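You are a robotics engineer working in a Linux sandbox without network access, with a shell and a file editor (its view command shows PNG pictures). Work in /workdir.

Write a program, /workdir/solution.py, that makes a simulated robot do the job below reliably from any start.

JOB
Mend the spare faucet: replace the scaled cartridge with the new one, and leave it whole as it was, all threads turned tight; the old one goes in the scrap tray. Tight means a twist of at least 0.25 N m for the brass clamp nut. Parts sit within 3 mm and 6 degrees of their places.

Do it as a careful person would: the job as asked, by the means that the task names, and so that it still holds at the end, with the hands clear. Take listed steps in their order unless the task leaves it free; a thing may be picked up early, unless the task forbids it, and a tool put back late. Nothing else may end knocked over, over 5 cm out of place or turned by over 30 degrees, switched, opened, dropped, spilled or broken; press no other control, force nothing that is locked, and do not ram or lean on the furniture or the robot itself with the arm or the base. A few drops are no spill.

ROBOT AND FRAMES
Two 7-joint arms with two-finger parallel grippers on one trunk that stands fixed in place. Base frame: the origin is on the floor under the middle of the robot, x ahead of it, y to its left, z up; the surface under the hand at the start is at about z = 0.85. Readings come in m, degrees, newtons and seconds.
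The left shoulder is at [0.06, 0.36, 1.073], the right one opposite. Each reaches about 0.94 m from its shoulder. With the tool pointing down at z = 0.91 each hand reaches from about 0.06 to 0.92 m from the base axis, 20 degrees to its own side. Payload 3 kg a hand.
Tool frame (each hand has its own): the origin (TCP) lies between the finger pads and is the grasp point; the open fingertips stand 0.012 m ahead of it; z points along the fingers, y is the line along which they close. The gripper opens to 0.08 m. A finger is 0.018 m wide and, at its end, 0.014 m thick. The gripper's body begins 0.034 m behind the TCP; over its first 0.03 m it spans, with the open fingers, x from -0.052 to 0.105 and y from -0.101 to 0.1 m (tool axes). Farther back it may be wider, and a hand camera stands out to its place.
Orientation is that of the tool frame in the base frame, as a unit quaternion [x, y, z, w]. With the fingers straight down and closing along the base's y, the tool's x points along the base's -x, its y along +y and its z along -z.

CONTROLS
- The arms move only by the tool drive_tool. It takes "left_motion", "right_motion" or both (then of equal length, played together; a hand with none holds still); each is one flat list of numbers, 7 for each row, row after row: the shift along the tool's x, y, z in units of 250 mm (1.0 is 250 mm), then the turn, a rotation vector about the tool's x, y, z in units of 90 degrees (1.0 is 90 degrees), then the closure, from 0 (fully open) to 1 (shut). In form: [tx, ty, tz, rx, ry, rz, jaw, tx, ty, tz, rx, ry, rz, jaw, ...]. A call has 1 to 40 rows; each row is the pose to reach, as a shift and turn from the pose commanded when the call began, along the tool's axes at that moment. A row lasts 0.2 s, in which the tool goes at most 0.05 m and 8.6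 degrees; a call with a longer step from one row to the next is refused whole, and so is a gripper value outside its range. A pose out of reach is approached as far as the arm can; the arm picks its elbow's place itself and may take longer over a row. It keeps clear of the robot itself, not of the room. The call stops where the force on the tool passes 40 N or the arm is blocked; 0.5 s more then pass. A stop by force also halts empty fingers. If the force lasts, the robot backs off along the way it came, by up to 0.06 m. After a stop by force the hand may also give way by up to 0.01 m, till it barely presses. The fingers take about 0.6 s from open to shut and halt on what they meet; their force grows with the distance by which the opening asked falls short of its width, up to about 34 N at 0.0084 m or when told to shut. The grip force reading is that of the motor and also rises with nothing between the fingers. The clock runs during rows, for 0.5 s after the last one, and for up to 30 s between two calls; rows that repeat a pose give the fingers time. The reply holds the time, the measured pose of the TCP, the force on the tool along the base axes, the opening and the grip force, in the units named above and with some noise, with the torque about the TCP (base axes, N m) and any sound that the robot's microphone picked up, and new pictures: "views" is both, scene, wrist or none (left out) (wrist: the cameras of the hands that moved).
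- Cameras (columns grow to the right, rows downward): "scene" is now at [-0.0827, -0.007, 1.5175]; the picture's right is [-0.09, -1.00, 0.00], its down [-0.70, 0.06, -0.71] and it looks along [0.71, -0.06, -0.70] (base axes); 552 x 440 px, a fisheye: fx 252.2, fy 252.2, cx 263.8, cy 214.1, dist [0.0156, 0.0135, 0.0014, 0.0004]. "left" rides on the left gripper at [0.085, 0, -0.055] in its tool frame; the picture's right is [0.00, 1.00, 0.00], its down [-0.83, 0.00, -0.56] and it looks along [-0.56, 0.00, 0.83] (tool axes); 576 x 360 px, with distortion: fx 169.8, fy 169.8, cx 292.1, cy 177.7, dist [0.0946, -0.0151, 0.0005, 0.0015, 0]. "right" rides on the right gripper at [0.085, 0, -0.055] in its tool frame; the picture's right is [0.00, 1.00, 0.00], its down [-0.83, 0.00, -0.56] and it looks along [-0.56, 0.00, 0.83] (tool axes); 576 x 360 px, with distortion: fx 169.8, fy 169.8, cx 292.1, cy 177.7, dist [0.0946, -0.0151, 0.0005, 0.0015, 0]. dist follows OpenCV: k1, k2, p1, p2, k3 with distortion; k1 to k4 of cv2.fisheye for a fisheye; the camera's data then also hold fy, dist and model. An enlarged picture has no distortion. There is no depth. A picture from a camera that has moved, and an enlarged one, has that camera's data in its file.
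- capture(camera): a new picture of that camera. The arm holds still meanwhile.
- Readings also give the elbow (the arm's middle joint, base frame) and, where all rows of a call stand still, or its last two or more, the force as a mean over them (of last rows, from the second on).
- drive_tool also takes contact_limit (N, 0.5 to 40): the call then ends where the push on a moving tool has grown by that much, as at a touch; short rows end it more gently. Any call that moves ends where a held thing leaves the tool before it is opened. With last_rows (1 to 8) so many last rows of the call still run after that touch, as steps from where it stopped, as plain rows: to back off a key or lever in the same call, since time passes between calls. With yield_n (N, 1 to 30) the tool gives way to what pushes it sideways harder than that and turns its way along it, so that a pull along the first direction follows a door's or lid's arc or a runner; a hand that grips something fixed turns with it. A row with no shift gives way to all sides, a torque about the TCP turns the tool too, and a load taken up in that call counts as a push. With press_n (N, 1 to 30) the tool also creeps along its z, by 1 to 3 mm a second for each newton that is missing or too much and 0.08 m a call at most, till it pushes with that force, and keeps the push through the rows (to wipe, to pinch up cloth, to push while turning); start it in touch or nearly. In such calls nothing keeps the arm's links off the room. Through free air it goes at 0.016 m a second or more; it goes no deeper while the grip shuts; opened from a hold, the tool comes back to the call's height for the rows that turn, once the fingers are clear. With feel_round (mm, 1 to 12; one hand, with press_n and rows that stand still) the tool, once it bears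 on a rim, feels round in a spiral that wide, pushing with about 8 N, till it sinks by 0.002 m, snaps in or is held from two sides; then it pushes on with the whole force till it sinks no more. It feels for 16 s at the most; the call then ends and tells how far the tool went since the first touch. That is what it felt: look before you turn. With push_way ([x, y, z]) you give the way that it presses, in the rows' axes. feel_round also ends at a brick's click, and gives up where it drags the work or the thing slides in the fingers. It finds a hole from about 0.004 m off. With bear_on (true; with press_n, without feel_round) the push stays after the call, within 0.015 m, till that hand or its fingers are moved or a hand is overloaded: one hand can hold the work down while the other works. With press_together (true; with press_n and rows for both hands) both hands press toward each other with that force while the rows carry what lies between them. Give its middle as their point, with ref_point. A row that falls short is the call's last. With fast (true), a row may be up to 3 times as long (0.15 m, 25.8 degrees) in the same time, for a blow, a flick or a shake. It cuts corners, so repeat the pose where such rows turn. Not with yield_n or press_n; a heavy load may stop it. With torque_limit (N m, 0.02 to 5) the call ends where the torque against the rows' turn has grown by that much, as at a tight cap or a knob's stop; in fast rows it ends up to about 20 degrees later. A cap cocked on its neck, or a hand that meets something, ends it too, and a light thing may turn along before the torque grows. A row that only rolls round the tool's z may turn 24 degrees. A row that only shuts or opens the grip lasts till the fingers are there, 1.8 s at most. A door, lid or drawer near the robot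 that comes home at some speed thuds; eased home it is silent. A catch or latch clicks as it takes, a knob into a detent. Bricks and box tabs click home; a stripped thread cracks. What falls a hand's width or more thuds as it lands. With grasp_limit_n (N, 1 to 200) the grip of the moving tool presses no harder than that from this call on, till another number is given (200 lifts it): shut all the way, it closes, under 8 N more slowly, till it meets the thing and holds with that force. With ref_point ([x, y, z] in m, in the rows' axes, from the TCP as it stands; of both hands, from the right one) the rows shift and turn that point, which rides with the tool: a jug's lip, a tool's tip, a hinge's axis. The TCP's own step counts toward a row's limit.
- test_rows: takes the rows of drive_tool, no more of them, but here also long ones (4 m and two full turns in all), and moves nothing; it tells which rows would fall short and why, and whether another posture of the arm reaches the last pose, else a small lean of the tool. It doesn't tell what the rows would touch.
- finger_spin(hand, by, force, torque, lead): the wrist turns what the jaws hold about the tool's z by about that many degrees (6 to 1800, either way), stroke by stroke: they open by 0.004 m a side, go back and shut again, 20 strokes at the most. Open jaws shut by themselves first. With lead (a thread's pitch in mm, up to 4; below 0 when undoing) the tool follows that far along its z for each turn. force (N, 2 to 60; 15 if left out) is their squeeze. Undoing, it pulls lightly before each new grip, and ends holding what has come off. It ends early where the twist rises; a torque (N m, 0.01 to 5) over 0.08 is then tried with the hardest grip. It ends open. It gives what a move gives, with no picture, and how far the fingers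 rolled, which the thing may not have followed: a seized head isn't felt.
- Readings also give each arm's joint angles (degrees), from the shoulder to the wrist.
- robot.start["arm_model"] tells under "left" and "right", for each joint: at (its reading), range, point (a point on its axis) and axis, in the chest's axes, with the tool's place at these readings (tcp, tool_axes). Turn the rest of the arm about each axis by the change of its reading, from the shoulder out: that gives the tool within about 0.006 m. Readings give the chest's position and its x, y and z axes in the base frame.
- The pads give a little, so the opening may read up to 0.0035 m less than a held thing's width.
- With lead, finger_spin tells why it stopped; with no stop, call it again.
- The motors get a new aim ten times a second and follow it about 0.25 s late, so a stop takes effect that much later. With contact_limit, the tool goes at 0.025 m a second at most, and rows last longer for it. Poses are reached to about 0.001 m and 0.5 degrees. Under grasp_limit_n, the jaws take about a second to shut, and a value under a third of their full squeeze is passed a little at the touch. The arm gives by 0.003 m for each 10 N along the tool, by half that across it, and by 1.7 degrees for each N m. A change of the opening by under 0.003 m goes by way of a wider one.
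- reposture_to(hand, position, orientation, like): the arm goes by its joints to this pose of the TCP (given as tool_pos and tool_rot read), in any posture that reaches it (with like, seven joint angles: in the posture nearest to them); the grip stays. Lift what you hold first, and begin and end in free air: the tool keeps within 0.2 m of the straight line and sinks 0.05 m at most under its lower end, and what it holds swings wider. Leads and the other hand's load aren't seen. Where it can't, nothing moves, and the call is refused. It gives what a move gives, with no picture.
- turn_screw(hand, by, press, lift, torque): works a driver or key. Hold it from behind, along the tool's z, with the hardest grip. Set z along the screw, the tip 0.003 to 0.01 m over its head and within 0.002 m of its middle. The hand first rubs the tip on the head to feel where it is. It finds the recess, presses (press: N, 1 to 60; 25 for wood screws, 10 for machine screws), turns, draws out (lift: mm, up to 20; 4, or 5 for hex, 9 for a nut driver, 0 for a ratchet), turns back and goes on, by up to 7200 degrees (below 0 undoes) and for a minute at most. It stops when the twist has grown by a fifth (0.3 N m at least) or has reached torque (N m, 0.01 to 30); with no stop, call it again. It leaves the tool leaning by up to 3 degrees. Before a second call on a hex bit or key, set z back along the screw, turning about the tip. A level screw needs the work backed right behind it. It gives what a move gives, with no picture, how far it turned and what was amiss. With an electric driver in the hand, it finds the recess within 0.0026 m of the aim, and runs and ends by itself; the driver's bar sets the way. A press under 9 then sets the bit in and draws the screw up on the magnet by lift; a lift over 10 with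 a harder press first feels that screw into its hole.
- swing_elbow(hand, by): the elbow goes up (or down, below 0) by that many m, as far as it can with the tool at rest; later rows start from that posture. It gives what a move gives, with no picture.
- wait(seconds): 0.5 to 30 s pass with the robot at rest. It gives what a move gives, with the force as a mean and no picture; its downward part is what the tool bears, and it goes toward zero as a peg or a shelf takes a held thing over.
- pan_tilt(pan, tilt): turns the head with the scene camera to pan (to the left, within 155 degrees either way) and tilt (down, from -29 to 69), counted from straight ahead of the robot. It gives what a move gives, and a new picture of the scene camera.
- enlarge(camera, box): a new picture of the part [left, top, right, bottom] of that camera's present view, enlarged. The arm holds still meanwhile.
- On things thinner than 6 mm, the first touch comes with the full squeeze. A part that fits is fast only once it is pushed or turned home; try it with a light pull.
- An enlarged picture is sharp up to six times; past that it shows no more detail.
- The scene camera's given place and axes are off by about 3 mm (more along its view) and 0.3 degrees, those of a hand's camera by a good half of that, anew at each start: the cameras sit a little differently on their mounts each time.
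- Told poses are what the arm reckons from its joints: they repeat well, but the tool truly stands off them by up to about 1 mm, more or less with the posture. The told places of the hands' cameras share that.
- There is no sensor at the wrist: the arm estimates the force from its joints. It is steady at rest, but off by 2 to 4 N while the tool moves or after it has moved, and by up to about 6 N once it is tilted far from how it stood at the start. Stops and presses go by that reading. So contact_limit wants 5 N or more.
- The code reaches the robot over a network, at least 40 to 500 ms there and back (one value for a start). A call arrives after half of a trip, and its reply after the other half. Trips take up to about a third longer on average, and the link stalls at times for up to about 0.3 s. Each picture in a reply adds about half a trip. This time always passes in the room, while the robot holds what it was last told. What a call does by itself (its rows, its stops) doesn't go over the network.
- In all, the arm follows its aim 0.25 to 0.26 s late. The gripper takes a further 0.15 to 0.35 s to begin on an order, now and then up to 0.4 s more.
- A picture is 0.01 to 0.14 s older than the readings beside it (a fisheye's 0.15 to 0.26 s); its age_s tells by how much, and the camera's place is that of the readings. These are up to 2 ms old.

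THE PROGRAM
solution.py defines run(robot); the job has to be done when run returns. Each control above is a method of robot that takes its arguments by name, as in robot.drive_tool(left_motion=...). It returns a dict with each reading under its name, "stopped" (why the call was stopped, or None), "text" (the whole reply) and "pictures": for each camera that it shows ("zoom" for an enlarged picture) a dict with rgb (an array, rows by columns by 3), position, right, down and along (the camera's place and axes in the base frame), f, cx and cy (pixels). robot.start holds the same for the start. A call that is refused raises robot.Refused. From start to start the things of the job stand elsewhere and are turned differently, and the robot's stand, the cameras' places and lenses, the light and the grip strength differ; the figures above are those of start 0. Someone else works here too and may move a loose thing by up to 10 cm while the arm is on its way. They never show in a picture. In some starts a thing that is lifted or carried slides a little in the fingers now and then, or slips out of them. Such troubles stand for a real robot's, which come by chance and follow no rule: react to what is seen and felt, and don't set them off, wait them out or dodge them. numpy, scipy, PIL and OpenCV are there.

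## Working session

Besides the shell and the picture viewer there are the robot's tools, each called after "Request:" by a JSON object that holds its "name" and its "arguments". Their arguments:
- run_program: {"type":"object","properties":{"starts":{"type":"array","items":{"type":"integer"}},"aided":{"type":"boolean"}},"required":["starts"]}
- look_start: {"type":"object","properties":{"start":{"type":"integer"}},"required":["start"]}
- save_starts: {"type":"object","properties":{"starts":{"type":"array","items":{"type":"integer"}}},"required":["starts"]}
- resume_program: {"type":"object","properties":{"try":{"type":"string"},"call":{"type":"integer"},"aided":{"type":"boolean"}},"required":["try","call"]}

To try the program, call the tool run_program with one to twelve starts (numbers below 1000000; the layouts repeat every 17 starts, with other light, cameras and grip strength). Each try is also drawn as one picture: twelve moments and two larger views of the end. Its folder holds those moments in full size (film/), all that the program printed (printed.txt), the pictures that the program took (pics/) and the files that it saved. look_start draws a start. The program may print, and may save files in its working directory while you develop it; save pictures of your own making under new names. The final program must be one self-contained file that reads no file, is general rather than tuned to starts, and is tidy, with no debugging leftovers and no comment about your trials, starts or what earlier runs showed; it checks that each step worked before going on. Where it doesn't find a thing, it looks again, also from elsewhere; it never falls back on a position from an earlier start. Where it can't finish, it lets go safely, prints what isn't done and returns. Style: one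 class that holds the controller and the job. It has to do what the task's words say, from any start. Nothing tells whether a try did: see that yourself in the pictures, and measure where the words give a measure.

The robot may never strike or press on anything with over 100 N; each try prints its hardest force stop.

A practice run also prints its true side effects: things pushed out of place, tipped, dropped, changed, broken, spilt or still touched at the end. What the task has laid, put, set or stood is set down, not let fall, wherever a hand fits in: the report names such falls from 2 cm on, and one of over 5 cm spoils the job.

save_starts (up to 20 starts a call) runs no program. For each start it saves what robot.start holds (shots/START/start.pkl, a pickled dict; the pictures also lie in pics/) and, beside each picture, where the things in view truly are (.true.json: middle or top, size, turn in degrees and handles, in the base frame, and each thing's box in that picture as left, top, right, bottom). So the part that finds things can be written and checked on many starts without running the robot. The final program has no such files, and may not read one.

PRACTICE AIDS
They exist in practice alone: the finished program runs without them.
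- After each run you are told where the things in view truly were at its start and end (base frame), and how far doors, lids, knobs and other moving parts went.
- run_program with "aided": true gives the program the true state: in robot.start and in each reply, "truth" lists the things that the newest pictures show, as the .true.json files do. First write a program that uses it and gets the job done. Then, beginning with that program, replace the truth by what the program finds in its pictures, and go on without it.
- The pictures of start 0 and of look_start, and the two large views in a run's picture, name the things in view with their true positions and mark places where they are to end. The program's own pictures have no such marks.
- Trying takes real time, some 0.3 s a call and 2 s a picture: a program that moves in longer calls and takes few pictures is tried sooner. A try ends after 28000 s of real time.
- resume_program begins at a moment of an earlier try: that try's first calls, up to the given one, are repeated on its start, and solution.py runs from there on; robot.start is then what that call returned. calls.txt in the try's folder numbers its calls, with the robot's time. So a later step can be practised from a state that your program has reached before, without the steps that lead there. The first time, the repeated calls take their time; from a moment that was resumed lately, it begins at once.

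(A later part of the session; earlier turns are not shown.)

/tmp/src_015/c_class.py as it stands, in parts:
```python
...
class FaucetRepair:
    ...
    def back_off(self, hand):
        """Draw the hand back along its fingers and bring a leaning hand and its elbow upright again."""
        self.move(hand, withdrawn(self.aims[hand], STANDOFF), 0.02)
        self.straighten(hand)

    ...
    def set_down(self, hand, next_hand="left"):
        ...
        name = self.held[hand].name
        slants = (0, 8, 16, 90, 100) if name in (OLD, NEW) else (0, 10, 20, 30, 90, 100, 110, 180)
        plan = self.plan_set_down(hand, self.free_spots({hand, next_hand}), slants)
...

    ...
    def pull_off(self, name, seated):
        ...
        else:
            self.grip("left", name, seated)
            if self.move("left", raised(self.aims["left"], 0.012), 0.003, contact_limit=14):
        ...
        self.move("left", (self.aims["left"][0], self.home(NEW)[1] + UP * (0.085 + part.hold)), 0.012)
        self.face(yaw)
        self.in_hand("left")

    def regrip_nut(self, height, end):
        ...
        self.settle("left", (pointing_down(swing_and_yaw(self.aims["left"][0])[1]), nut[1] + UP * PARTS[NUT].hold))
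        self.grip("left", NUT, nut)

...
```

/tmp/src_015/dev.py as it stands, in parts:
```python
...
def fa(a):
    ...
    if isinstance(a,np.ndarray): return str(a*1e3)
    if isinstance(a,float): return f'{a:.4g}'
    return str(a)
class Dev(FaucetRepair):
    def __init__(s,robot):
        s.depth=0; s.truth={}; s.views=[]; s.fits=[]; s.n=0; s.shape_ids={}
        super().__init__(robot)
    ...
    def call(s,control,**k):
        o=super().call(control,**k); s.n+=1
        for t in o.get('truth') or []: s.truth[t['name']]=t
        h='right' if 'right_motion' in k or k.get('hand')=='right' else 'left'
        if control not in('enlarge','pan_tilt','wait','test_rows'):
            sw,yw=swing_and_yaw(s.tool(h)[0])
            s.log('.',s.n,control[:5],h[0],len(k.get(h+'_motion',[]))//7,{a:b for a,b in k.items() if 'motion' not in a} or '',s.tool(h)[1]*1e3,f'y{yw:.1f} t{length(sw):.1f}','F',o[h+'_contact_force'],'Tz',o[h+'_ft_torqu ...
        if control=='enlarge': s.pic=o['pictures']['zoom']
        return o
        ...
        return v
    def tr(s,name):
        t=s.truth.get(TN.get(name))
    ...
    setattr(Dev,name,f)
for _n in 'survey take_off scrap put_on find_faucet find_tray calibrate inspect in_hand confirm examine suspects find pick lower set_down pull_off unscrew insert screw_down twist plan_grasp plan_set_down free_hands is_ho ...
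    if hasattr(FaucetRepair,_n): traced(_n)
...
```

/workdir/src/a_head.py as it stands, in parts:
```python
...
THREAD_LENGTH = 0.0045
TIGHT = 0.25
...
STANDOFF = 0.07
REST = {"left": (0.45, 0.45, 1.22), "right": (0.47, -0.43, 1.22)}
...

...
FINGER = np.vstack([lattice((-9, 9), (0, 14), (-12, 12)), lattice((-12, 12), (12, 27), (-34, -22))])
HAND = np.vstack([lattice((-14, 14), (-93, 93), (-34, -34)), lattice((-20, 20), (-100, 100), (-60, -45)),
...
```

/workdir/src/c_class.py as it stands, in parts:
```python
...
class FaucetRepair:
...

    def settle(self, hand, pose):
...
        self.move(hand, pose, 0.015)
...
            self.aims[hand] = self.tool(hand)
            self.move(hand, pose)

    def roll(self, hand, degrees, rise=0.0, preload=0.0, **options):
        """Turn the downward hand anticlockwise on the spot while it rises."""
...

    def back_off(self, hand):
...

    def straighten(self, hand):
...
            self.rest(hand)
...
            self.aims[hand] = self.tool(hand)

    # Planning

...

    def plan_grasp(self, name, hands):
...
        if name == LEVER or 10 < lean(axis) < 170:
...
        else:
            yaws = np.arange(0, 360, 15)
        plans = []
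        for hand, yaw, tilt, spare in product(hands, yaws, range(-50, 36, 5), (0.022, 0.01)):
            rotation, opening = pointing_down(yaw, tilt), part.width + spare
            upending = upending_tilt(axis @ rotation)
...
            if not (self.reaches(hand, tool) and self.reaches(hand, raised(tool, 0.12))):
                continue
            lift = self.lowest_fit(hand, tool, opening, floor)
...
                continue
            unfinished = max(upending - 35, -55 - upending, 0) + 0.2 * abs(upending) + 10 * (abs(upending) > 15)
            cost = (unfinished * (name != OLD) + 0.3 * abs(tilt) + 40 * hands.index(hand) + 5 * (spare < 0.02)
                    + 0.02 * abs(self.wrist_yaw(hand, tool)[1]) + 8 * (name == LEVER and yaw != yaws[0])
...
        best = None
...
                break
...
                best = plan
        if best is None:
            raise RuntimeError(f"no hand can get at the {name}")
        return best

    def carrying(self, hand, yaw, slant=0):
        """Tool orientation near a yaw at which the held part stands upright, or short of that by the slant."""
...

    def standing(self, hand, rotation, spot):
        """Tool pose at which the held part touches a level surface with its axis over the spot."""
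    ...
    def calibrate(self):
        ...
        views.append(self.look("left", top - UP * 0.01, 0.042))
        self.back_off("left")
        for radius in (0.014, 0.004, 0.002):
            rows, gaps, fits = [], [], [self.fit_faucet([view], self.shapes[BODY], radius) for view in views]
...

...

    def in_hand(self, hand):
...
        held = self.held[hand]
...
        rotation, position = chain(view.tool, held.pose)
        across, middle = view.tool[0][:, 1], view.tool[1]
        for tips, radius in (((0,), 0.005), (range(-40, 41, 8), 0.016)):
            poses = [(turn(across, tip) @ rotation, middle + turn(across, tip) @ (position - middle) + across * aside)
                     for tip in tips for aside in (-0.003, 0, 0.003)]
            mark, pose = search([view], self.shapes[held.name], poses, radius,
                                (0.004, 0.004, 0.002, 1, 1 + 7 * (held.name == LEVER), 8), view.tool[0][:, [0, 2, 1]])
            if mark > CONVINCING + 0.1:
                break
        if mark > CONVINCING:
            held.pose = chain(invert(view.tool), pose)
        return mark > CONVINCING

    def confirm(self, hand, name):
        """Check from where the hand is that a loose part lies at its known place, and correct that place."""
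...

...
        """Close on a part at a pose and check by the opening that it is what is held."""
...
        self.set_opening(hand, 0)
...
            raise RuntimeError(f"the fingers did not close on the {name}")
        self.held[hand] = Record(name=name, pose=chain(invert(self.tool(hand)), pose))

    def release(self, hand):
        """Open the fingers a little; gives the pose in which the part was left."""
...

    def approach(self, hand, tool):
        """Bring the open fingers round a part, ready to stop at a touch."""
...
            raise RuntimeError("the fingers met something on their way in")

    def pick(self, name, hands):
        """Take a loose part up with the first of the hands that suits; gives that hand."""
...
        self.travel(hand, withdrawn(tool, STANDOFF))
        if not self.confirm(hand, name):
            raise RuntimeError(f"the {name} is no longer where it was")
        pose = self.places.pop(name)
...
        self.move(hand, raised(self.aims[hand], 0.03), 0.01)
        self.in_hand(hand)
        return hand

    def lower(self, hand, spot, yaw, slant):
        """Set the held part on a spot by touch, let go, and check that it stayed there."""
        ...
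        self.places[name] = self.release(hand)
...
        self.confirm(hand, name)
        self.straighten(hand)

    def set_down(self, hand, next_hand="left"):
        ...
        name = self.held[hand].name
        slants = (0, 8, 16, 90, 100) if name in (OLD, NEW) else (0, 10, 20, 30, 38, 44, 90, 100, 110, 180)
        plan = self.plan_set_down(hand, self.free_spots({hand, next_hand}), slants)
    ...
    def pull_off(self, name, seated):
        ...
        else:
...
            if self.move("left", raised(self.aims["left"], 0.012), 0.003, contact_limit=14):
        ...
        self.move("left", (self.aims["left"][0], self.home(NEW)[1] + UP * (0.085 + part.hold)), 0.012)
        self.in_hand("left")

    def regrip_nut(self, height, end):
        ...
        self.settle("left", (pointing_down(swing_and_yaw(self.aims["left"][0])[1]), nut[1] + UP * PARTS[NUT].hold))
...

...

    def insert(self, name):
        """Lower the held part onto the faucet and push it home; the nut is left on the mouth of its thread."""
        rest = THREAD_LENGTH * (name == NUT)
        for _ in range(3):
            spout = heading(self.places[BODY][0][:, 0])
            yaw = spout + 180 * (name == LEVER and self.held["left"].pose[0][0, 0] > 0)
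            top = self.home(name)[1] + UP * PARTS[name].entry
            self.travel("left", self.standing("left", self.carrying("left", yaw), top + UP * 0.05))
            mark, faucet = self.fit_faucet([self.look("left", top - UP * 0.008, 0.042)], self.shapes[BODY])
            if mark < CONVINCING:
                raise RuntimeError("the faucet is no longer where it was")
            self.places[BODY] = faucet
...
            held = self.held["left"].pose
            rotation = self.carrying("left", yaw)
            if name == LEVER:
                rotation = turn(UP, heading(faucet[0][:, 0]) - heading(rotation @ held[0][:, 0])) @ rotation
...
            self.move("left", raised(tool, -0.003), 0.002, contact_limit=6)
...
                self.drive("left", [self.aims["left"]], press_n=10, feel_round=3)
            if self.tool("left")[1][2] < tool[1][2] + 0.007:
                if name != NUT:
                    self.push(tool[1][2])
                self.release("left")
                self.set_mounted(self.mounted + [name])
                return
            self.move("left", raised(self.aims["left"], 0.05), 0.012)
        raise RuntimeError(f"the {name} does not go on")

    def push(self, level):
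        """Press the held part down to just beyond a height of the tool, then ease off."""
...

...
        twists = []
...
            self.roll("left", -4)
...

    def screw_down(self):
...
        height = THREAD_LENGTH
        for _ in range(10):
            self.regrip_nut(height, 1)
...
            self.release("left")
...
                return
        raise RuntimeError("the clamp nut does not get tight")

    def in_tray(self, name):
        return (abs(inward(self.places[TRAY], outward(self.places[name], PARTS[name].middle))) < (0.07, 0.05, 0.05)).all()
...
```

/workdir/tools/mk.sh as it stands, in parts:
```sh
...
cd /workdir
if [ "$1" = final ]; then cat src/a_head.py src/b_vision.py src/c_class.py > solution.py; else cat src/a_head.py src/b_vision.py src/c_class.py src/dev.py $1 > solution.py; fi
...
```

```bash
cd /workdir; cp -r src /tmp/src_015; python3 - <<'E'
s=open('src/c_class.py').read()
def swap(old,new,count=1):
    global s
    assert s.count(old)>=1, old
    assert count!=1 or s.count(old)==1, old
    s=s.replace(old,new)
def method(name,new):
    global s
    a=s.index(f'    def {name}(')
    import re
    m=re.search(r'\n\n    (def |# |@)|\n\n\ndef ',s[a:])
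    s=s[:a]+new.strip('\n')+s[a+m.start():] if new else s[:a]+s[a+m.start()+2:]

method('settle','''
    def settle(self, hand, pose):
        """Move to a pose in free air, and once more if the readings show the tool off it."""
        self.move(hand, pose, 0.015)
        if length(self.tool(hand)[1] - pose[1]) > 0.0012:
            self.drive(hand, [pose])
            self.aims[hand] = self.tool(hand)
            self.move(hand, pose)
''')
method('straighten','''
    def straighten(self, hand):
        """Bring an empty arm that a leaning grip has left twisted back into its first posture."""
        if abs(self.readings[f"{hand}_joint angles"][4]) > 35 and hand not in self.held:
            self.rest(hand)
            self.call("reposture_to", hand=hand, position=self.readings[f"{hand}_tool_pos"],
                      orientation=self.readings[f"{hand}_tool_rot"], like=self.robot.start[f"{hand}_joint angles"])
            self.aims[hand] = self.tool(hand)
''')
method('back_off','''
    def back_off(self, hand):
        self.move(hand, withdrawn(self.aims[hand], STANDOFF), 0.018)
''')
method('plan_grasp','''
    def plan_grasp(self, name, hands):
        """How to take a loose part so that it can be stood upright soonest. A lever on its side goes by its handle."""
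        shape, pose = self.shapes[name], self.places[name]
        by_handle = name == LEVER and abs(pose[0][2, 1]) > 0.6
        part, frame = (HANDLE, chain(pose, HANDLE.frame)) if by_handle else (PARTS[name], pose)
        axis = frame[0][:, 2]
        floor = outward(pose, shape.points)[:, 2].min()
        if name == LEVER or 10 < lean(axis) < 170:
            yaws = (heading(frame[0][:, 1]) - 90 if name == LEVER else heading(axis)) + np.array([0, 180])
        else:
            yaws = np.arange(0, 360, 15)
        plans = []
        for hand, yaw, tilt, spare in product(hands, yaws, range(-50, 36, 5), (0.022, 0.01)):
            rotation, opening = pointing_down(yaw, tilt), part.width + spare
            upending = upending_tilt(axis @ rotation)
            tool = rotation, outward(frame, UP * (part.hold if abs(upending) < 15 else part.waist))
            if not (self.reaches(hand, tool) and self.reaches(hand, raised(tool, 0.12))):
                continue
            lift = self.lowest_fit(hand, tool, opening, floor)
            tool = raised(tool, lift)
            if lift > 0.007 or distance_to(shape, pose, outward(tool, HAND)).min() < 0.004:
                continue
            unfinished = max(upending - 35, -55 - upending, 0) + 0.2 * abs(upending) + 10 * (abs(upending) > 15)
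            cost = (unfinished * (name != OLD) + 0.3 * abs(tilt) + 40 * hands.index(hand) + 5 * (spare < 0.02)
                    + 0.02 * abs(self.wrist_yaw(hand, tool)[1]) + 8 * (name == LEVER and yaw != yaws[0])
                    + 1000 * self.clutter(hand, tool, opening))
            plans.append(Record(cost=cost, hand=hand, tool=tool, opening=opening, width=part.width))
        best = None
        for plan in sorted(plans, key=lambda plan: plan.cost):
            if best and plan.cost > best.cost:
                break
            gap = min(self.clearance(plan.hand, withdrawn(plan.tool, back), plan.opening, name)
                      for back in (0, STANDOFF / 2, STANDOFF))
            plan.cost += 1000 * max(0.012 - gap, 0)
            if gap > 0.001 and (best is None or plan.cost < best.cost):
                best = plan
        if best is None:
            raise RuntimeError(f"no hand can get at the {name}")
        return best
''')
method('carrying','''
    def carrying(self, hand, yaw, slant=0):
        """Tool orientation near a yaw at which the held part stands upright, or short of that by the slant."""
        axis = pointing_down(yaw) @ self.held[hand].pose[0][:, 2]
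        return righting(axis, slant) @ pointing_down(yaw)
''')
method('in_hand','''
    def in_hand(self, hand):
        """Measure how the held part sits between the fingers. False if the picture does not tell."""
        held = self.held[hand]
        view = self.look(hand, outward(chain(self.tool(hand), held.pose), UP * PARTS[held.name].hold), 0.042)
        rotation, position = chain(view.tool, held.pose)
        across, middle = view.tool[0][:, 1], view.tool[1]
        for tips, radius in (((0,), 0.005), (range(-40, 41, 8), 0.016)):
            poses = [(turn(across, tip) @ rotation, middle + turn(across, tip) @ (position - middle) + across * aside)
                     for tip in tips for aside in (-0.003, 0, 0.003)]
            mark, pose = search([view], self.shapes[held.name], poses, radius,
                                (0.004, 0.004, 0.002, 1, 1 + 7 * (held.name == LEVER), 8), view.tool[0][:, [0, 2, 1]])
            if mark > CONVINCING + 0.1:
                break
        if mark > CONVINCING:
            held.pose = chain(invert(view.tool), pose)
        return mark > CONVINCING
''')
method('grip','''
    def grip(self, hand, name, pose, width):
        """Close on a part at a pose and check by the opening that it is what is held."""
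        opening = self.openings[hand]
        self.set_opening(hand, 0)
        if not -0.004 < self.readings[f"{hand}_width"] - width < 0.003:
            self.set_opening(hand, opening)
            raise RuntimeError(f"the fingers did not close on the {name}")
        self.held[hand] = Record(name=name, pose=chain(invert(self.tool(hand)), pose))
''')
method('approach','''
    def approach(self, hand, tool):
        """Bring the open fingers round a part, ready to stop at a touch."""
        self.settle(hand, withdrawn(tool, 0.04))
        if self.move(hand, tool, 0.004, contact_limit=8) and length(self.tool(hand)[1] - tool[1]) > 0.003:
            raise RuntimeError("the fingers met something on their way in")
''')
method('pick','''
    def pick(self, name, hands):
        """Take a loose part up with the first of the hands that suits; gives that hand."""
        plan, planned = self.plan_grasp(name, hands), self.places[name]
        hand, tool = plan.hand, plan.tool
        self.openings[hand] = plan.opening
        self.travel(hand, withdrawn(tool, STANDOFF))
        if not self.confirm(hand, name):
            raise RuntimeError(f"the {name} is no longer where it was")
        pose = self.places.pop(name)
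        change = chain(pose, invert(planned))
        position = np.r_[outward(change, tool[1])[:2], tool[1][2]]
        self.approach(hand, (turn(UP, heading(change[0][:, 0])) @ tool[0], position))
        self.grip(hand, name, pose, plan.width)
        self.move(hand, raised(self.aims[hand], 0.03), 0.01)
        self.in_hand(hand)
        return hand
''')
swap('''        self.move(hand, withdrawn(self.aims[hand], STANDOFF), 0.02)
        self.confirm''','''        self.back_off(hand)
        self.confirm''')
swap('(0, 10, 20, 30, 90, 100, 110, 180)','(0, 10, 20, 30, 38, 44, 90, 100, 110, 180)')
swap('self.grip("left", name, seated)','self.grip("left", name, seated, part.width)')
swap('''        self.face(yaw)
        self.in_hand("left")
''','''        self.in_hand("left")
''')
swap('self.grip("left", NUT, nut)','self.grip("left", NUT, nut, PARTS[NUT].width)')
method('insert','''
    def insert(self, name):
        """Lower the held part onto the faucet and push it home; the nut is left on the mouth of its thread."""
        rest = THREAD_LENGTH * (name == NUT)
        for _ in range(3):
            spout = heading(self.places[BODY][0][:, 0])
            yaw = spout + 180 * (name == LEVER and self.held["left"].pose[0][0, 0] > 0)
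            top = self.home(name)[1] + UP * PARTS[name].entry
            self.travel("left", self.standing("left", self.carrying("left", yaw), top + UP * 0.05))
            mark, faucet = self.fit_faucet([self.look("left", top - UP * 0.008, 0.042)], self.shapes[BODY])
            if mark < CONVINCING:
                raise RuntimeError("the faucet is no longer where it was")
            self.places[BODY] = faucet
            if not self.in_hand("left"):
                raise RuntimeError(f"the {name} is not seen between the fingers")
            held = self.held["left"].pose
            rotation = self.carrying("left", yaw)
            if name == LEVER:
                rotation = turn(UP, heading(faucet[0][:, 0]) - heading(rotation @ held[0][:, 0])) @ rotation
            tool = rotation, self.home(name)[1] + UP * rest - rotation @ held[1]
            self.settle("left", raised(tool, PARTS[name].entry - rest + 0.008))
            self.move("left", raised(tool, -0.003), 0.002, contact_limit=6)
            if self.tool("left")[1][2] > tool[1][2] + 0.007:
                self.drive("left", [self.aims["left"]], press_n=10, feel_round=3)
            if self.tool("left")[1][2] < tool[1][2] + 0.007:
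                if name != NUT:
                    self.push(tool[1][2])
                self.release("left")
                self.set_mounted(self.mounted + [name])
                return
            self.move("left", raised(self.aims["left"], 0.05), 0.012)
        raise RuntimeError(f"the {name} does not go on")
''')
method('twist','''
    def tighten(self, slack):
        """Turn the held nut on in short steps; gives the greatest twist that both the torque and the arm's give show."""
        twists = []
        while len(twists) < 8 and max(twists, default=0) < 2 * TIGHT:
            self.roll("left", -4)
            give = heading((self.tool("left")[0] @ self.aims["left"][0].T)[:, 0])
            twists.append(min(self.readings["left_ft_torque"][2] - slack, give / WRIST_GIVE))
        return max(twists)
''')
method('screw_down','''
    def screw_down(self):
        """Run the nut down its thread stroke by stroke until it seats and takes more than the twist asked for."""
        height = THREAD_LENGTH
        for _ in range(10):
            self.regrip_nut(height, 1)
            slack = self.readings["left_ft_torque"][2]
            stroke = self.wrist_play("left")[0] + 30
            sink, before = min(-THREAD_PITCH * stroke / 360, height), self.wrist_play("left")[1]
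            seated = self.roll("left", stroke, -sink, preload=-0.001, torque_limit=0.3)
            height = max(height - THREAD_PITCH * (self.wrist_play("left")[1] - before) / 360, 0)
            twist = self.tighten(slack) if seated and height < THREAD_PITCH else 0
            self.release("left")
            if twist > 1.4 * TIGHT:
                print(f"The clamp nut took a twist of {twist:.2f} N m.")
                return
        raise RuntimeError("the clamp nut does not get tight")
''')
swap('''        self.back_off("left")
        return self.is_home''','''        self.back_off("left")
        return self.is_home''')
open('src/c_class.py','w').write(s)
h=open('src/a_head.py').read()
h=h.replace('TIGHT = 0.25\n','TIGHT = 0.25\nWRIST_GIVE = 1.7\n')
h=h.replace('FINGER = np.vstack','''# The lever's handle as a thing to grasp: its frame's z runs toward the tip, its y across the flat faces.
HANDLE = Record(frame=(turn(LEFT, 81) @ turn(UP, 90), np.array([0.047, 0, 0.0229])),
                width=0.0088, hold=0.016, waist=0.016)
FINGER = np.vstack''')
open('src/a_head.py','w').write(h)
E
tools/mk.sh; grep -n "slack = " src/c_class.py; cat /tmp/t4.py | head -50; cat tools/viz.py
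```

```text
683:            slack = self.readings["left_ft_torque"][2]
import sys; sys.path[:0]=['/workdir/tools']
from viz import *
ims=[]
for s in (0,1,7,9,10,11,12,21):
    r=load(f'013_start{s}'); st=pickle.load(open(f'shots/{s}/start.pkl','rb')); T=r[5]['truth']
    vs=make_view(r[3]['pic'],r[3]['pic']['position'],colour_cast(st['pictures']['scene']))
    e=r[4]; R=Rotation.from_quat(e['state']['left_tool_rot']).as_matrix(); t=R,e['pic']['position']-R@[.085,0,-.055]
    vh=make_view(e['pic'],e['pic']['position'],colour_cast(st['pictures']['left']))
    yaw=T['faucet lever']['yaw']; c=np.r_[T['chrome cover']['centre'][:2],.85]+turn(UP,yaw)@[.03,0,0]
    t0=time.time(); d=dark_slabs(vs); tr=red_tray(vs,0.017)
    print(s,[((p-c)[:2]*1e3,float((y-yaw+90)%180-90)) for p,y in d],(tr[1]-T['spare scrap']['top'])[:2]*1e3,heading(tr[0][:,0]),round(time.time()-t0,2),[(p-T['cartridge']['centre'])[:2]*1e3 for p in peaks(sum(cv2.GaussianBlur(seen_from_above(v,v.colours==BLUE,.018)[0],(0,0),3) for v in(vs,vh)),.1,.05,5)])
    near=(length(GRID-c)<0.3)&(GRID[...,0]>c[0]-.22)&(GRID[...,0]<c[0]+.08)
    for v,k in((vs,3),(vh,4)):
        b=bare_counter(v); pp=paper_beyond(v,c[0]+.05); im=seen_from_above(v,r[k]['pic']['rgb'])[0].astype(np.uint8)[...,::-1].copy(); im[b,1]=np.minimum(im[b,1].astype(int)+50,255); im[pp,2]=255; ims+=[im[::-1,::-1]]*(k==3)
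mont(ims,'v/a.png',4,1.4)
import sys; sys.path[:0]=['/workdir/tools']
from data import *
import time
np.set_printoptions(precision=2,suppress=True,linewidth=220)
exec(open('/workdir/src/a_head.py').read()+open('/workdir/src/b_vision.py').read())
def draw(pic,view,shape,pose,text=''):
    im=bgr(pic).copy()
    if shape is not None:
        P,n,w,g,s=find_edges(view,shape,pose,1.5)
        for u,ww,ss in zip(project(view,P),w,s):
            if ww>0: cv2.circle(im,tuple((u*16).astype(int)),20,(0,255,0) if ss>.5 else (0,0,255),-1,cv2.LINE_AA,4)
    cv2.putText(im,text,(4,18),0,0.6,(0,255,255),2)
    return im
def fingers(tool,w):
    return [(chain(tool,(np.eye(3),np.array([0,s*(w/2+y),z]))),np.array(h)) for s in(-1,1) for y,z,h in((0.007,0,(.0105,.0085,.013)),(0.019,-.024,(.012,.014,.012)))]
```

```bash
cd /workdir; cat > tools/ed.py <<'E'
import re
class F:
    def __init__(f,p): f.p=p; f.s=open(p).read()
    def swap(f,old,new,count=1):
        assert f.s.count(old)==count, (f.s.count(old),old)
        f.s=f.s.replace(old,new); return f
    def method(f,name,new):
        a=f.s.index(f'    def {name}(')
        m=re.search(r'\n\n    (def |# |@)|\n\n\ndef ',f.s[a:])
        f.s=f.s[:a]+new.strip('\n')+f.s[a+m.start():] if new else f.s[:a]+f.s[a+m.start()+2:]
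        return f
    def func(f,name,new):
        a=f.s.index(f'\ndef {name}(')+1
        m=re.search(r'\n\n\n|\n\Z',f.s[a:])
        f.s=f.s[:a]+new.strip('\n')+f.s[a+m.start():] if new else f.s[:a]+f.s[a+m.end():]
        return f
    def save(f): open(f.p,'w').write(f.s)
A,B,C,D=(F('/workdir/src/'+n) for n in('a_head.py','b_vision.py','c_class.py','dev.py'))
def save():
    for f in (A,B,C,D): f.save()
E
python3 - <<'E'
import sys; sys.path.insert(0,'tools')
from ed import *
A.func('righting','''
def righting(vector, short=0):
    """The smallest rotation that brings a unit vector upright, or to within so many degrees of that."""
    return turn(unit(np.cross(vector, UP) + 1e-9 * AHEAD), max(lean(vector) - short, 0))
''')
C.swap('''            self.regrip_nut(height, 1)
            slack = self.readings["left_ft_torque"][2]
''','''            slack = self.readings["left_ft_torque"][2]
            self.regrip_nut(height, 1)
''')
D.swap("        for t in o.get('truth') or []: s.truth[t['name']]=t\n","""        for t in o.get('truth') or []:
            p=s.truth.get(t['name']); s.truth[t['name']]=t
            if p and 'centre' in t and length(np.subtract(p['centre'],t['centre']))>.004 and t['name'] not in s.touched: s.log('MOVED',t['name'],p['centre'],p['tilt'],'->',t['centre'],t['tilt'])
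            if t['name'] not in [TN[h.name] for h in s.held.values()]: s.touched.discard(t['name'])
        s.touched|={TN[h.name] for h in s.held.values()}
""")
D.swap("s.shape_ids={}","s.touched=set()")
D.swap("    if isinstance(a,float)","    if isinstance(a,Record): return ' '.join(f'{k}={fa(v)}' for k,v in vars(a).items())\n    if isinstance(a,float)")
D.swap("'twist',","'tighten',").swap("screw_down twist","screw_down tighten")
D.swap("    def tr(s,name):","""    def lower(s,hand,spot,yaw,slant):
        s.log('> lower',hand,spot*1e3,yaw,slant)
        s.travel(hand, raised(s.standing(hand, s.carrying(hand, yaw, slant), spot), 0.075))
        s.look(hand,spot+UP*0.01,0.06); s.views[-1].update(spot=spot,held=(s.shapes[s.held[hand].name],s.held[hand].pose))
        super().lower(hand,spot,yaw,slant)
    def tr(s,name):""").swap("pick lower set_down","pick set_down")
save()
E
tools/mk.sh; python3 /tmp/t4.py >/dev/null
```

```text
(no output)
```

View /workdir/v/a.png

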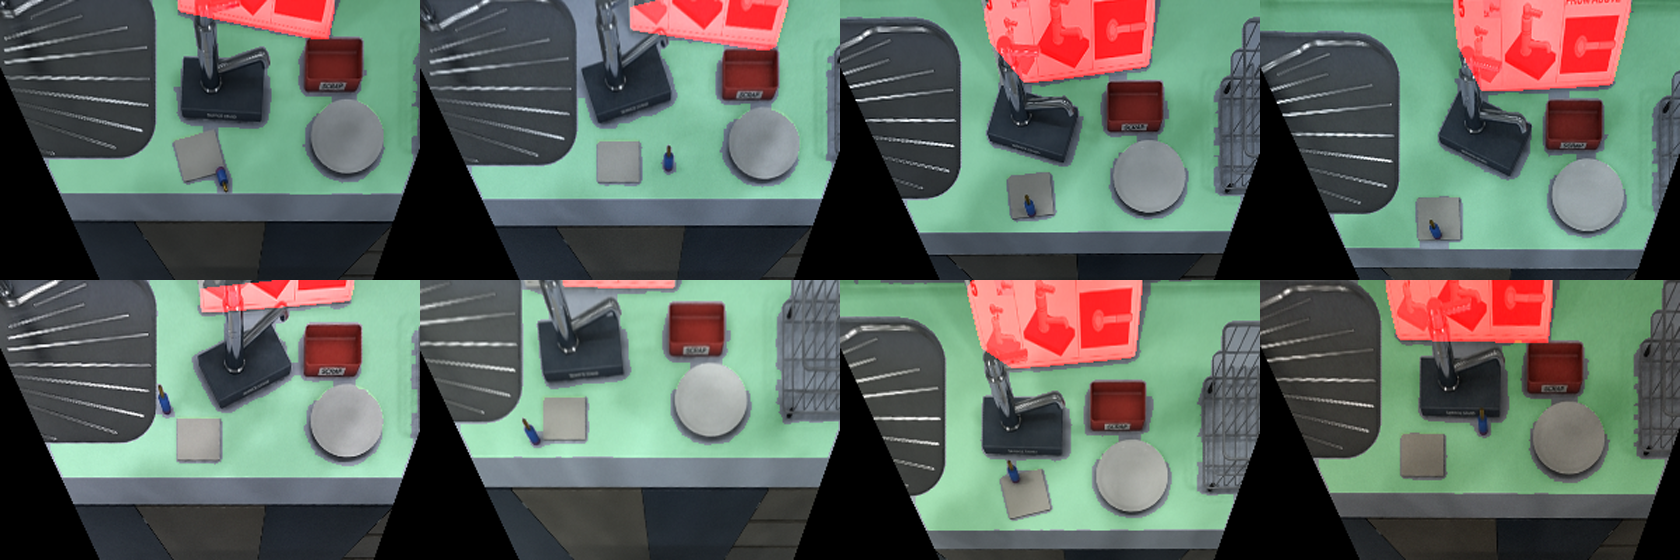

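Request:
{"name": "run_program", "arguments": {"starts": [0,2,3,4,5,6,8,10,13,14,15,16], "aided": true}}

```text
start 0: the program ran to its end; ended at 597 s after 357 calls; force stops 0; side effects: none; picture: runs/016_start0/film.png
truly, at the start (base frame, m): faucet body middle [0.704, 0.053, 0.907], turned -93.0 degrees; cartridge middle [0.46, 0.06, 0.862], turned -74.0 degrees; chrome cover middle [0.706, 0.09, 0.975], turned -93.0 degrees; faucet lever middle [0.704, 0.059, 1.009], turned -93.0 degrees; spare scrap top [0.77, -0.24, 0.854], turned -90.0 degrees; spares pad middle [0.536, 0.127, 0.853], turned -75.0 degrees; side plate middle [0.575, -0.28, 0.86], turned -90.0 degrees
truly, at the end (base frame, m): faucet body middle [0.704, 0.054, 0.907], turned -93.0 degrees; cartridge middle [0.707, 0.09, 0.977], turned 74.0 degrees; chrome cover middle [0.706, 0.09, 0.975], turned -139.0 degrees; faucet lever middle [0.704, 0.059, 1.009], turned -95.0 degrees; scaled cartridge middle [0.77, -0.24, 0.884], turned -150.0 degrees; spare scrap top [0.77, -0.24, 0.854], turned -90.0 degrees; side plate middle [0.575, -0.28, 0.86], turned -90.0 degrees
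The clamp nut took a twist of 0.68 N m.
The faucet is mended.

start 2: the program ran to its end; ended at 592 s after 363 calls; force stops 0; side effects: none; picture: runs/016_start2/film.png
truly, at the start (base frame, m): faucet body middle [0.616, 0.058, 0.907], turned -105.0 degrees; cartridge middle [0.472, -0.066, 0.88], turned -41.0 degrees; chrome cover middle [0.626, 0.093, 0.975], turned -105.0 degrees; faucet lever middle [0.618, 0.063, 1.009], turned -105.0 degrees; spare scrap top [0.67, -0.24, 0.854], turned -90.0 degrees; scrap tray middle [0.67, -0.24, 0.865], turned -90.0 degrees; side plate middle [0.475, -0.28, 0.86], turned -90.0 degrees; faucet leaflet middle [0.898, -0.106, 0.983], turned -85.0 degrees
truly, at the end (base frame, m): faucet body middle [0.616, 0.058, 0.907], turned -105.0 degrees; cartridge middle [0.625, 0.094, 0.977], turned -107.0 degrees; chrome cover middle [0.625, 0.094, 0.975], turned -99.0 degrees; faucet lever middle [0.617, 0.063, 1.009], turned -105.0 degrees; scaled cartridge middle [0.67, -0.239, 0.884], turned -65.0 degrees; spare scrap top [0.67, -0.24, 0.854], turned -90.0 degrees; side plate middle [0.475, -0.28, 0.86], turned -90.0 degrees; dish rack middle [0.59, -0.68, 0.913], turned -90.0 degrees
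The clamp nut took a twist of 0.89 N m.
the lever slipped out of the fingers; taking the step up again
the faucet is no longer where it was; taking the step up again
The faucet is mended.

start 3: the program ran to its end; ended at 439 s after 248 calls; force stops 0; side effects: none; picture: runs/016_start3/film.png
truly, at the start (base frame, m): faucet body middle [0.654, 0.175, 0.907], turned -96.0 degrees; cartridge middle [0.524, 0.14, 0.88], turned -133.0 degrees; chrome cover middle [0.658, 0.211, 0.975], turned -96.0 degrees; faucet lever middle [0.655, 0.18, 1.009], turned -96.0 degrees; spare scrap top [0.67, -0.14, 0.854], turned -90.0 degrees; side plate middle [0.475, -0.18, 0.86], turned -90.0 degrees; scrap tray middle [0.67, -0.14, 0.865], turned -90.0 degrees; spares pad middle [0.44, 0.23, 0.853], turned -90.0 degrees
truly, at the end (base frame, m): faucet body middle [0.654, 0.175, 0.907], turned -96.0 degrees; cartridge middle [0.658, 0.212, 0.977], turned -149.0 degrees; chrome cover middle [0.658, 0.212, 0.975], turned -71.0 degrees; faucet lever middle [0.655, 0.181, 1.009], turned -95.0 degrees; scaled cartridge middle [0.667, -0.115, 0.884], turned -20.0 degrees; spare scrap top [0.67, -0.14, 0.854], turned -90.0 degrees; dish rack middle [0.59, -0.58, 0.913], turned -90.0 degrees; spares pad middle [0.44, 0.23, 0.853], turned -90.0 degrees; side plate middle [0.475, -0.18, 0.86], turned -90.0 degrees
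The clamp nut took a twist of 0.59 N m.
The faucet is mended.

start 4: the program ran to its end; ended at 454 s after 270 calls; force stops 0; side effects: none; picture: runs/016_start4/film.png
truly, at the start (base frame, m): faucet body middle [0.667, 0.113, 0.907], turned -91.0 degrees; cartridge middle [0.56, 0.058, 0.88], turned 89.0 degrees; chrome cover middle [0.668, 0.15, 0.975], turned -91.0 degrees; faucet lever middle [0.667, 0.118, 1.009], turned -91.0 degrees; spare scrap top [0.72, -0.14, 0.854], turned -90.0 degrees; side plate middle [0.525, -0.18, 0.86], turned -90.0 degrees; scrap tray middle [0.72, -0.14, 0.865], turned -90.0 degrees; spares pad middle [0.49, 0.23, 0.853], turned -90.0 degrees
truly, at the end (base frame, m): faucet body middle [0.667, 0.113, 0.907], turned -91.0 degrees; cartridge middle [0.667, 0.15, 0.977], turned 17.0 degrees; chrome cover middle [0.667, 0.15, 0.975], turned -152.0 degrees; faucet lever middle [0.667, 0.119, 1.009], turned -91.0 degrees; scaled cartridge middle [0.72, -0.141, 0.884], turned 5.0 degrees; spare scrap top [0.72, -0.14, 0.854], turned -90.0 degrees; dish rack middle [0.64, -0.58, 0.913], turned -90.0 degrees; spares pad middle [0.49, 0.23, 0.853], turned -90.0 degrees; side plate middle [0.525, -0.18, 0.86], turned -90.0 degrees
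The clamp nut took a twist of 0.68 N m.
The faucet is mended.

start 5: the program ran to its end; ended at 253 s after 167 calls; force stops 0; side effects: spare worn is still touched; picture: runs/016_start5/film.png
truly, at the start (base frame, m): faucet body middle [0.734, 0.068, 0.907], turned -77.0 degrees; cartridge middle [0.587, -0.084, 0.88], turned 96.0 degrees; chrome cover middle [0.726, 0.103, 0.975], turned -77.0 degrees; faucet lever middle [0.732, 0.073, 1.009], turned -77.0 degrees; spare scrap top [0.77, -0.24, 0.854], turned -90.0 degrees; side plate middle [0.575, -0.28, 0.86], turned -90.0 degrees; spares pad middle [0.54, 0.13, 0.853], turned -90.0 degrees; scrap tray middle [0.77, -0.24, 0.865], turned -90.0 degrees
truly, at the end (base frame, m): faucet body middle [0.733, 0.067, 0.907], turned -77.0 degrees; cartridge middle [0.587, -0.084, 0.88], turned 96.0 degrees; brass clamp nut middle [0.669, 0.219, 0.864], turned -31.0 degrees; chrome cover middle [0.524, 0.015, 0.867], turned -60.0 degrees; faucet lever middle [0.593, -0.011, 0.866], turned -120.0 degrees; scaled cartridge middle [0.504, 0.289, 0.893], turned -3.0 degrees; spare scrap top [0.77, -0.24, 0.854], turned -90.0 degrees; spares pad middle [0.54, 0.13, 0.853], turned -90.0 degrees
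solution.py:372: RuntimeWarning: invalid value encountered in divide
  mark += hits @ weights / weights.sum() + 0.4 * colour_match(view, shape, pose, shifts)
^^^^^^^^^
  File "solution.py", line 297, in <genexpr>
    slopes = sum(sample(view.slopes, track + k * along[:, None]) for k in (-2.5, 0, 2.5)) / 3
                 ~~~~~~^^^^^^^^^^^^^^^^^^^^^^^^^^^^^^^^^^^^^^^^^
  File "solution.py", line 230, in sample
    return cv2.remap(image, pixels.astype(np.float32), None, mode)
           ~~~~~~~~~^^^^^^^^^^^^^^^^^^^^^^^^^^^^^^^^^^^^^^^^^^^^^^
cv2.error: OpenCV(4.12.0) /io/opencv/modules/imgproc/src/imgwarp.cpp:1703: error: (-215:Assertion failed) !_ma

start 6: the program ran to its end; ended at 395 s after 269 calls; force stops 0; side effects: none; picture: runs/016_start6/film.png
truly, at the start (base frame, m): faucet body middle [0.691, 0.143, 0.907], turned -78.0 degrees; cartridge middle [0.552, 0.045, 0.88], turned -61.0 degrees; chrome cover middle [0.684, 0.179, 0.975], turned -78.0 degrees; faucet lever middle [0.69, 0.149, 1.009], turned -78.0 degrees; spare scrap top [0.72, -0.19, 0.854], turned -90.0 degrees; scrap tray middle [0.72, -0.19, 0.865], turned -90.0 degrees; side plate middle [0.525, -0.23, 0.86], turned -90.0 degrees; spares pad middle [0.49, 0.18, 0.853], turned -90.0 degrees; faucet leaflet middle [0.958, -0.026, 0.983], turned -86.0 degrees
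truly, at the end (base frame, m): faucet body middle [0.691, 0.143, 0.907], turned -79.0 degrees; cartridge middle [0.684, 0.179, 0.977], turned -64.0 degrees; chrome cover middle [0.684, 0.179, 0.975], turned -58.0 degrees; faucet lever middle [0.689, 0.149, 1.009], turned -79.0 degrees; scaled cartridge middle [0.717, -0.193, 0.884], turned -129.0 degrees; spare scrap top [0.72, -0.19, 0.854], turned -90.0 degrees; dish rack middle [0.64, -0.63, 0.913], turned -90.0 degrees; side plate middle [0.525, -0.23, 0.86], turned -90.0 degrees
The clamp nut took a twist of 0.57 N m.
The faucet is mended.

start 8: the program ran to its end; ended at 493 s after 276 calls; force stops 0; side effects: none; picture: runs/016_start8/film.png
truly, at the start (base frame, m): faucet body middle [0.582, 0.009, 0.907], turned -64.0 degrees; cartridge middle [0.332, -0.032, 0.88], turned -152.0 degrees; chrome cover middle [0.566, 0.042, 0.975], turned -64.0 degrees; faucet lever middle [0.58, 0.014, 1.009], turned -64.0 degrees; spare scrap top [0.62, -0.24, 0.854], turned -90.0 degrees; scrap tray middle [0.62, -0.24, 0.865], turned -90.0 degrees; spares pad middle [0.39, 0.13, 0.853], turned -90.0 degrees; side plate middle [0.425, -0.28, 0.86], turned -90.0 degrees; faucet leaflet middle [0.833, -0.052, 0.983], turned -88.0 degrees
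truly, at the end (base frame, m): faucet body middle [0.582, 0.009, 0.907], turned -64.0 degrees; cartridge middle [0.332, -0.032, 0.88], turned -152.0 degrees; chrome cover middle [0.566, 0.042, 0.975], turned -64.0 degrees; faucet lever middle [0.585, 0.013, 1.003], turned -58.0 degrees; spare scrap top [0.62, -0.24, 0.854], turned -90.0 degrees; side plate middle [0.425, -0.28, 0.86], turned -90.0 degrees; dish rack middle [0.54, -0.68, 0.913], turned -90.0 degrees; scrap tray middle [0.62, -0.24, 0.865], turned -90.0 degrees
 one
the faucet is not to be seen; taking the step up again
the faucet is not to be seen; taking the step up again
the faucet is not to be seen; taking the step up again
the faucet is not to be seen; taking the step up again
the faucet is not to be seen; taking the step up again
the faucet is not to be seen; taking the step up again
the faucet is not to be seen; taking the step up again
Stopped: too many attempts. Not done: take off the lever, take off the chrome cover, take off the clamp nut, s

start 10: the program ran to its end; ended at 392 s after 272 calls; force stops 0; side effects: none; picture: runs/016_start10/film.png
truly, at the start (base frame, m): faucet body middle [0.738, -0.005, 0.907], turned -63.0 degrees; cartridge middle [0.623, 0.22, 0.88], turned 57.0 degrees; chrome cover middle [0.721, 0.027, 0.975], turned -63.0 degrees; faucet lever middle [0.735, -0.001, 1.009], turned -63.0 degrees; spare scrap top [0.77, -0.24, 0.854], turned -90.0 degrees; side plate middle [0.575, -0.28, 0.86], turned -90.0 degrees; spares pad middle [0.54, 0.13, 0.853], turned -90.0 degrees
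truly, at the end (base frame, m): faucet body middle [0.737, -0.005, 0.907], turned -64.0 degrees; cartridge middle [0.721, 0.027, 0.977], turned 55.0 degrees; chrome cover middle [0.721, 0.028, 0.975], turned -83.0 degrees; faucet lever middle [0.736, 0.0, 1.009], turned -62.0 degrees; scaled cartridge middle [0.775, -0.242, 0.884], turned -7.0 degrees; spare scrap top [0.77, -0.24, 0.854], turned -90.0 degrees; side plate middle [0.575, -0.28, 0.86], turned -90.0 degrees
The clamp nut took a twist of 0.60 N m.
The faucet is mended.

start 13: the program ran to its end; ended at 420 s after 273 calls; force stops 0; side effects: none; picture: runs/016_start13/film.png
truly, at the start (base frame, m): faucet body middle [0.672, 0.083, 0.907], turned -93.0 degrees; cartridge middle [0.419, 0.01, 0.88], turned -131.0 degrees; chrome cover middle [0.674, 0.119, 0.975], turned -93.0 degrees; faucet lever middle [0.673, 0.088, 1.009], turned -93.0 degrees; spare scrap top [0.67, -0.24, 0.854], turned -90.0 degrees; scrap tray middle [0.67, -0.24, 0.865], turned -90.0 degrees; side plate middle [0.475, -0.28, 0.86], turned -90.0 degrees
truly, at the end (base frame, m): faucet body middle [0.672, 0.083, 0.907], turned -94.0 degrees; cartridge middle [0.675, 0.119, 0.977], turned -141.0 degrees; chrome cover middle [0.675, 0.119, 0.975], turned -62.0 degrees; faucet lever middle [0.673, 0.088, 1.009], turned -94.0 degrees; scaled cartridge middle [0.665, -0.241, 0.884], turned -129.0 degrees; spare scrap top [0.67, -0.24, 0.854], turned -90.0 degrees; side plate middle [0.475, -0.28, 0.86], turned -90.0 degrees; dish rack middle [0.59, -0.68, 0.913], turned -90.0 degrees
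The clamp nut took a twist of 0.50 N m.
The faucet is mended.

start 14: the program ran to its end; ended at 403 s after 277 calls; force stops 0; side effects: none; picture: runs/016_start14/film.png
truly, at the start (base frame, m): faucet body middle [0.638, 0.103, 0.907], turned -82.0 degrees; cartridge middle [0.465, 0.066, 0.88], turned 143.0 degrees; chrome cover middle [0.633, 0.139, 0.975], turned -82.0 degrees; faucet lever middle [0.637, 0.108, 1.009], turned -82.0 degrees; spare scrap top [0.67, -0.19, 0.854], turned -90.0 degrees; scrap tray middle [0.67, -0.19, 0.865], turned -90.0 degrees; side plate middle [0.475, -0.23, 0.86], turned -90.0 degrees; faucet leaflet middle [0.854, -0.083, 0.983], turned -87.0 degrees
truly, at the end (base frame, m): faucet body middle [0.637, 0.103, 0.907], turned -82.0 degrees; cartridge middle [0.633, 0.139, 0.977], turned 141.0 degrees; chrome cover middle [0.632, 0.139, 0.975], turned -123.0 degrees; faucet lever middle [0.637, 0.109, 1.009], turned -82.0 degrees; scaled cartridge middle [0.669, -0.191, 0.884], turned -129.0 degrees; spare scrap top [0.67, -0.19, 0.854], turned -90.0 degrees; dish rack middle [0.59, -0.63, 0.913], turned -90.0 degrees; side plate middle [0.475, -0.23, 0.86], turned -90.0 degrees
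The clamp nut took a twist of 0.58 N m.
The faucet is mended.

start 15: the program ran to its end; ended at 421 s after 252 calls; force stops 0; side effects: none; picture: runs/016_start15/film.png
truly, at the start (base frame, m): faucet body middle [0.628, 0.126, 0.907], turned -71.0 degrees; cartridge middle [0.432, 0.034, 0.88], turned 57.0 degrees; chrome cover middle [0.616, 0.161, 0.975], turned -71.0 degrees; faucet lever middle [0.626, 0.131, 1.009], turned -71.0 degrees; spare scrap top [0.67, -0.19, 0.854], turned -90.0 degrees; side plate middle [0.475, -0.23, 0.86], turned -90.0 degrees; scrap tray middle [0.67, -0.19, 0.865], turned -90.0 degrees; spares pad middle [0.44, 0.18, 0.853], turned -90.0 degrees
truly, at the end (base frame, m): faucet body middle [0.627, 0.127, 0.907], turned -72.0 degrees; cartridge middle [0.616, 0.161, 0.977], turned 74.0 degrees; brass clamp nut middle [0.616, 0.161, 0.972], turned -33.0 degrees; chrome cover middle [0.616, 0.161, 0.975], turned -147.0 degrees; faucet lever middle [0.558, 0.111, 0.877], turned 55.0 degrees; scaled cartridge middle [0.673, -0.193, 0.884], turned -45.0 degrees; spare scrap top [0.67, -0.19, 0.854], turned -90.0 degrees; dish rack middle [0.59, -0.63, 0.913], turned -90.0 degrees; side plate middle [0.475, -0.23, 0.86], turned -90.0 degrees
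.54 N m.
no hand can get at the lever; taking the step up again
no hand can get at the lever; taking the step up again
no hand can get at the lever; taking the step up again
no hand can get at the lever; taking the step up again
no hand can get at the lever; taking the step up again
no hand can get at the lever; taking the step up again
no hand can get at the lever; taking the step up again
no hand can get at the lever; taking the step up again
Stopped: too many attempts. Not done: fit the lever

start 16: the program ran to its end; ended at 464 s after 270 calls; force stops 0; side effects: none; picture: runs/016_start16/film.png
truly, at the start (base frame, m): faucet body middle [0.6, 0.055, 0.907], turned -98.0 degrees; cartridge middle [0.406, 0.17, 0.886], turned -97.0 degrees; chrome cover middle [0.605, 0.092, 0.975], turned -98.0 degrees; faucet lever middle [0.601, 0.061, 1.009], turned -98.0 degrees; spare scrap top [0.67, -0.24, 0.854], turned -90.0 degrees; scrap tray middle [0.67, -0.24, 0.865], turned -90.0 degrees; side plate middle [0.475, -0.28, 0.86], turned -90.0 degrees; faucet leaflet middle [0.882, -0.098, 0.983], turned -98.0 degrees; spares pad middle [0.43, 0.146, 0.853], turned -92.0 degrees
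truly, at the end (base frame, m): faucet body middle [0.6, 0.056, 0.907], turned -98.0 degrees; chrome cover middle [0.605, 0.092, 0.975], turned -114.0 degrees; faucet lever middle [0.601, 0.061, 1.009], turned -99.0 degrees; scaled cartridge middle [0.669, -0.241, 0.884], turned -170.0 degrees; spare scrap top [0.67, -0.24, 0.854], turned -90.0 degrees; side plate middle [0.475, -0.28, 0.86], turned -90.0 degrees; dish rack middle [0.59, -0.68, 0.913], turned -90.0 degrees
The clamp nut took a twist of 0.59 N m.
The faucet is mended.
```

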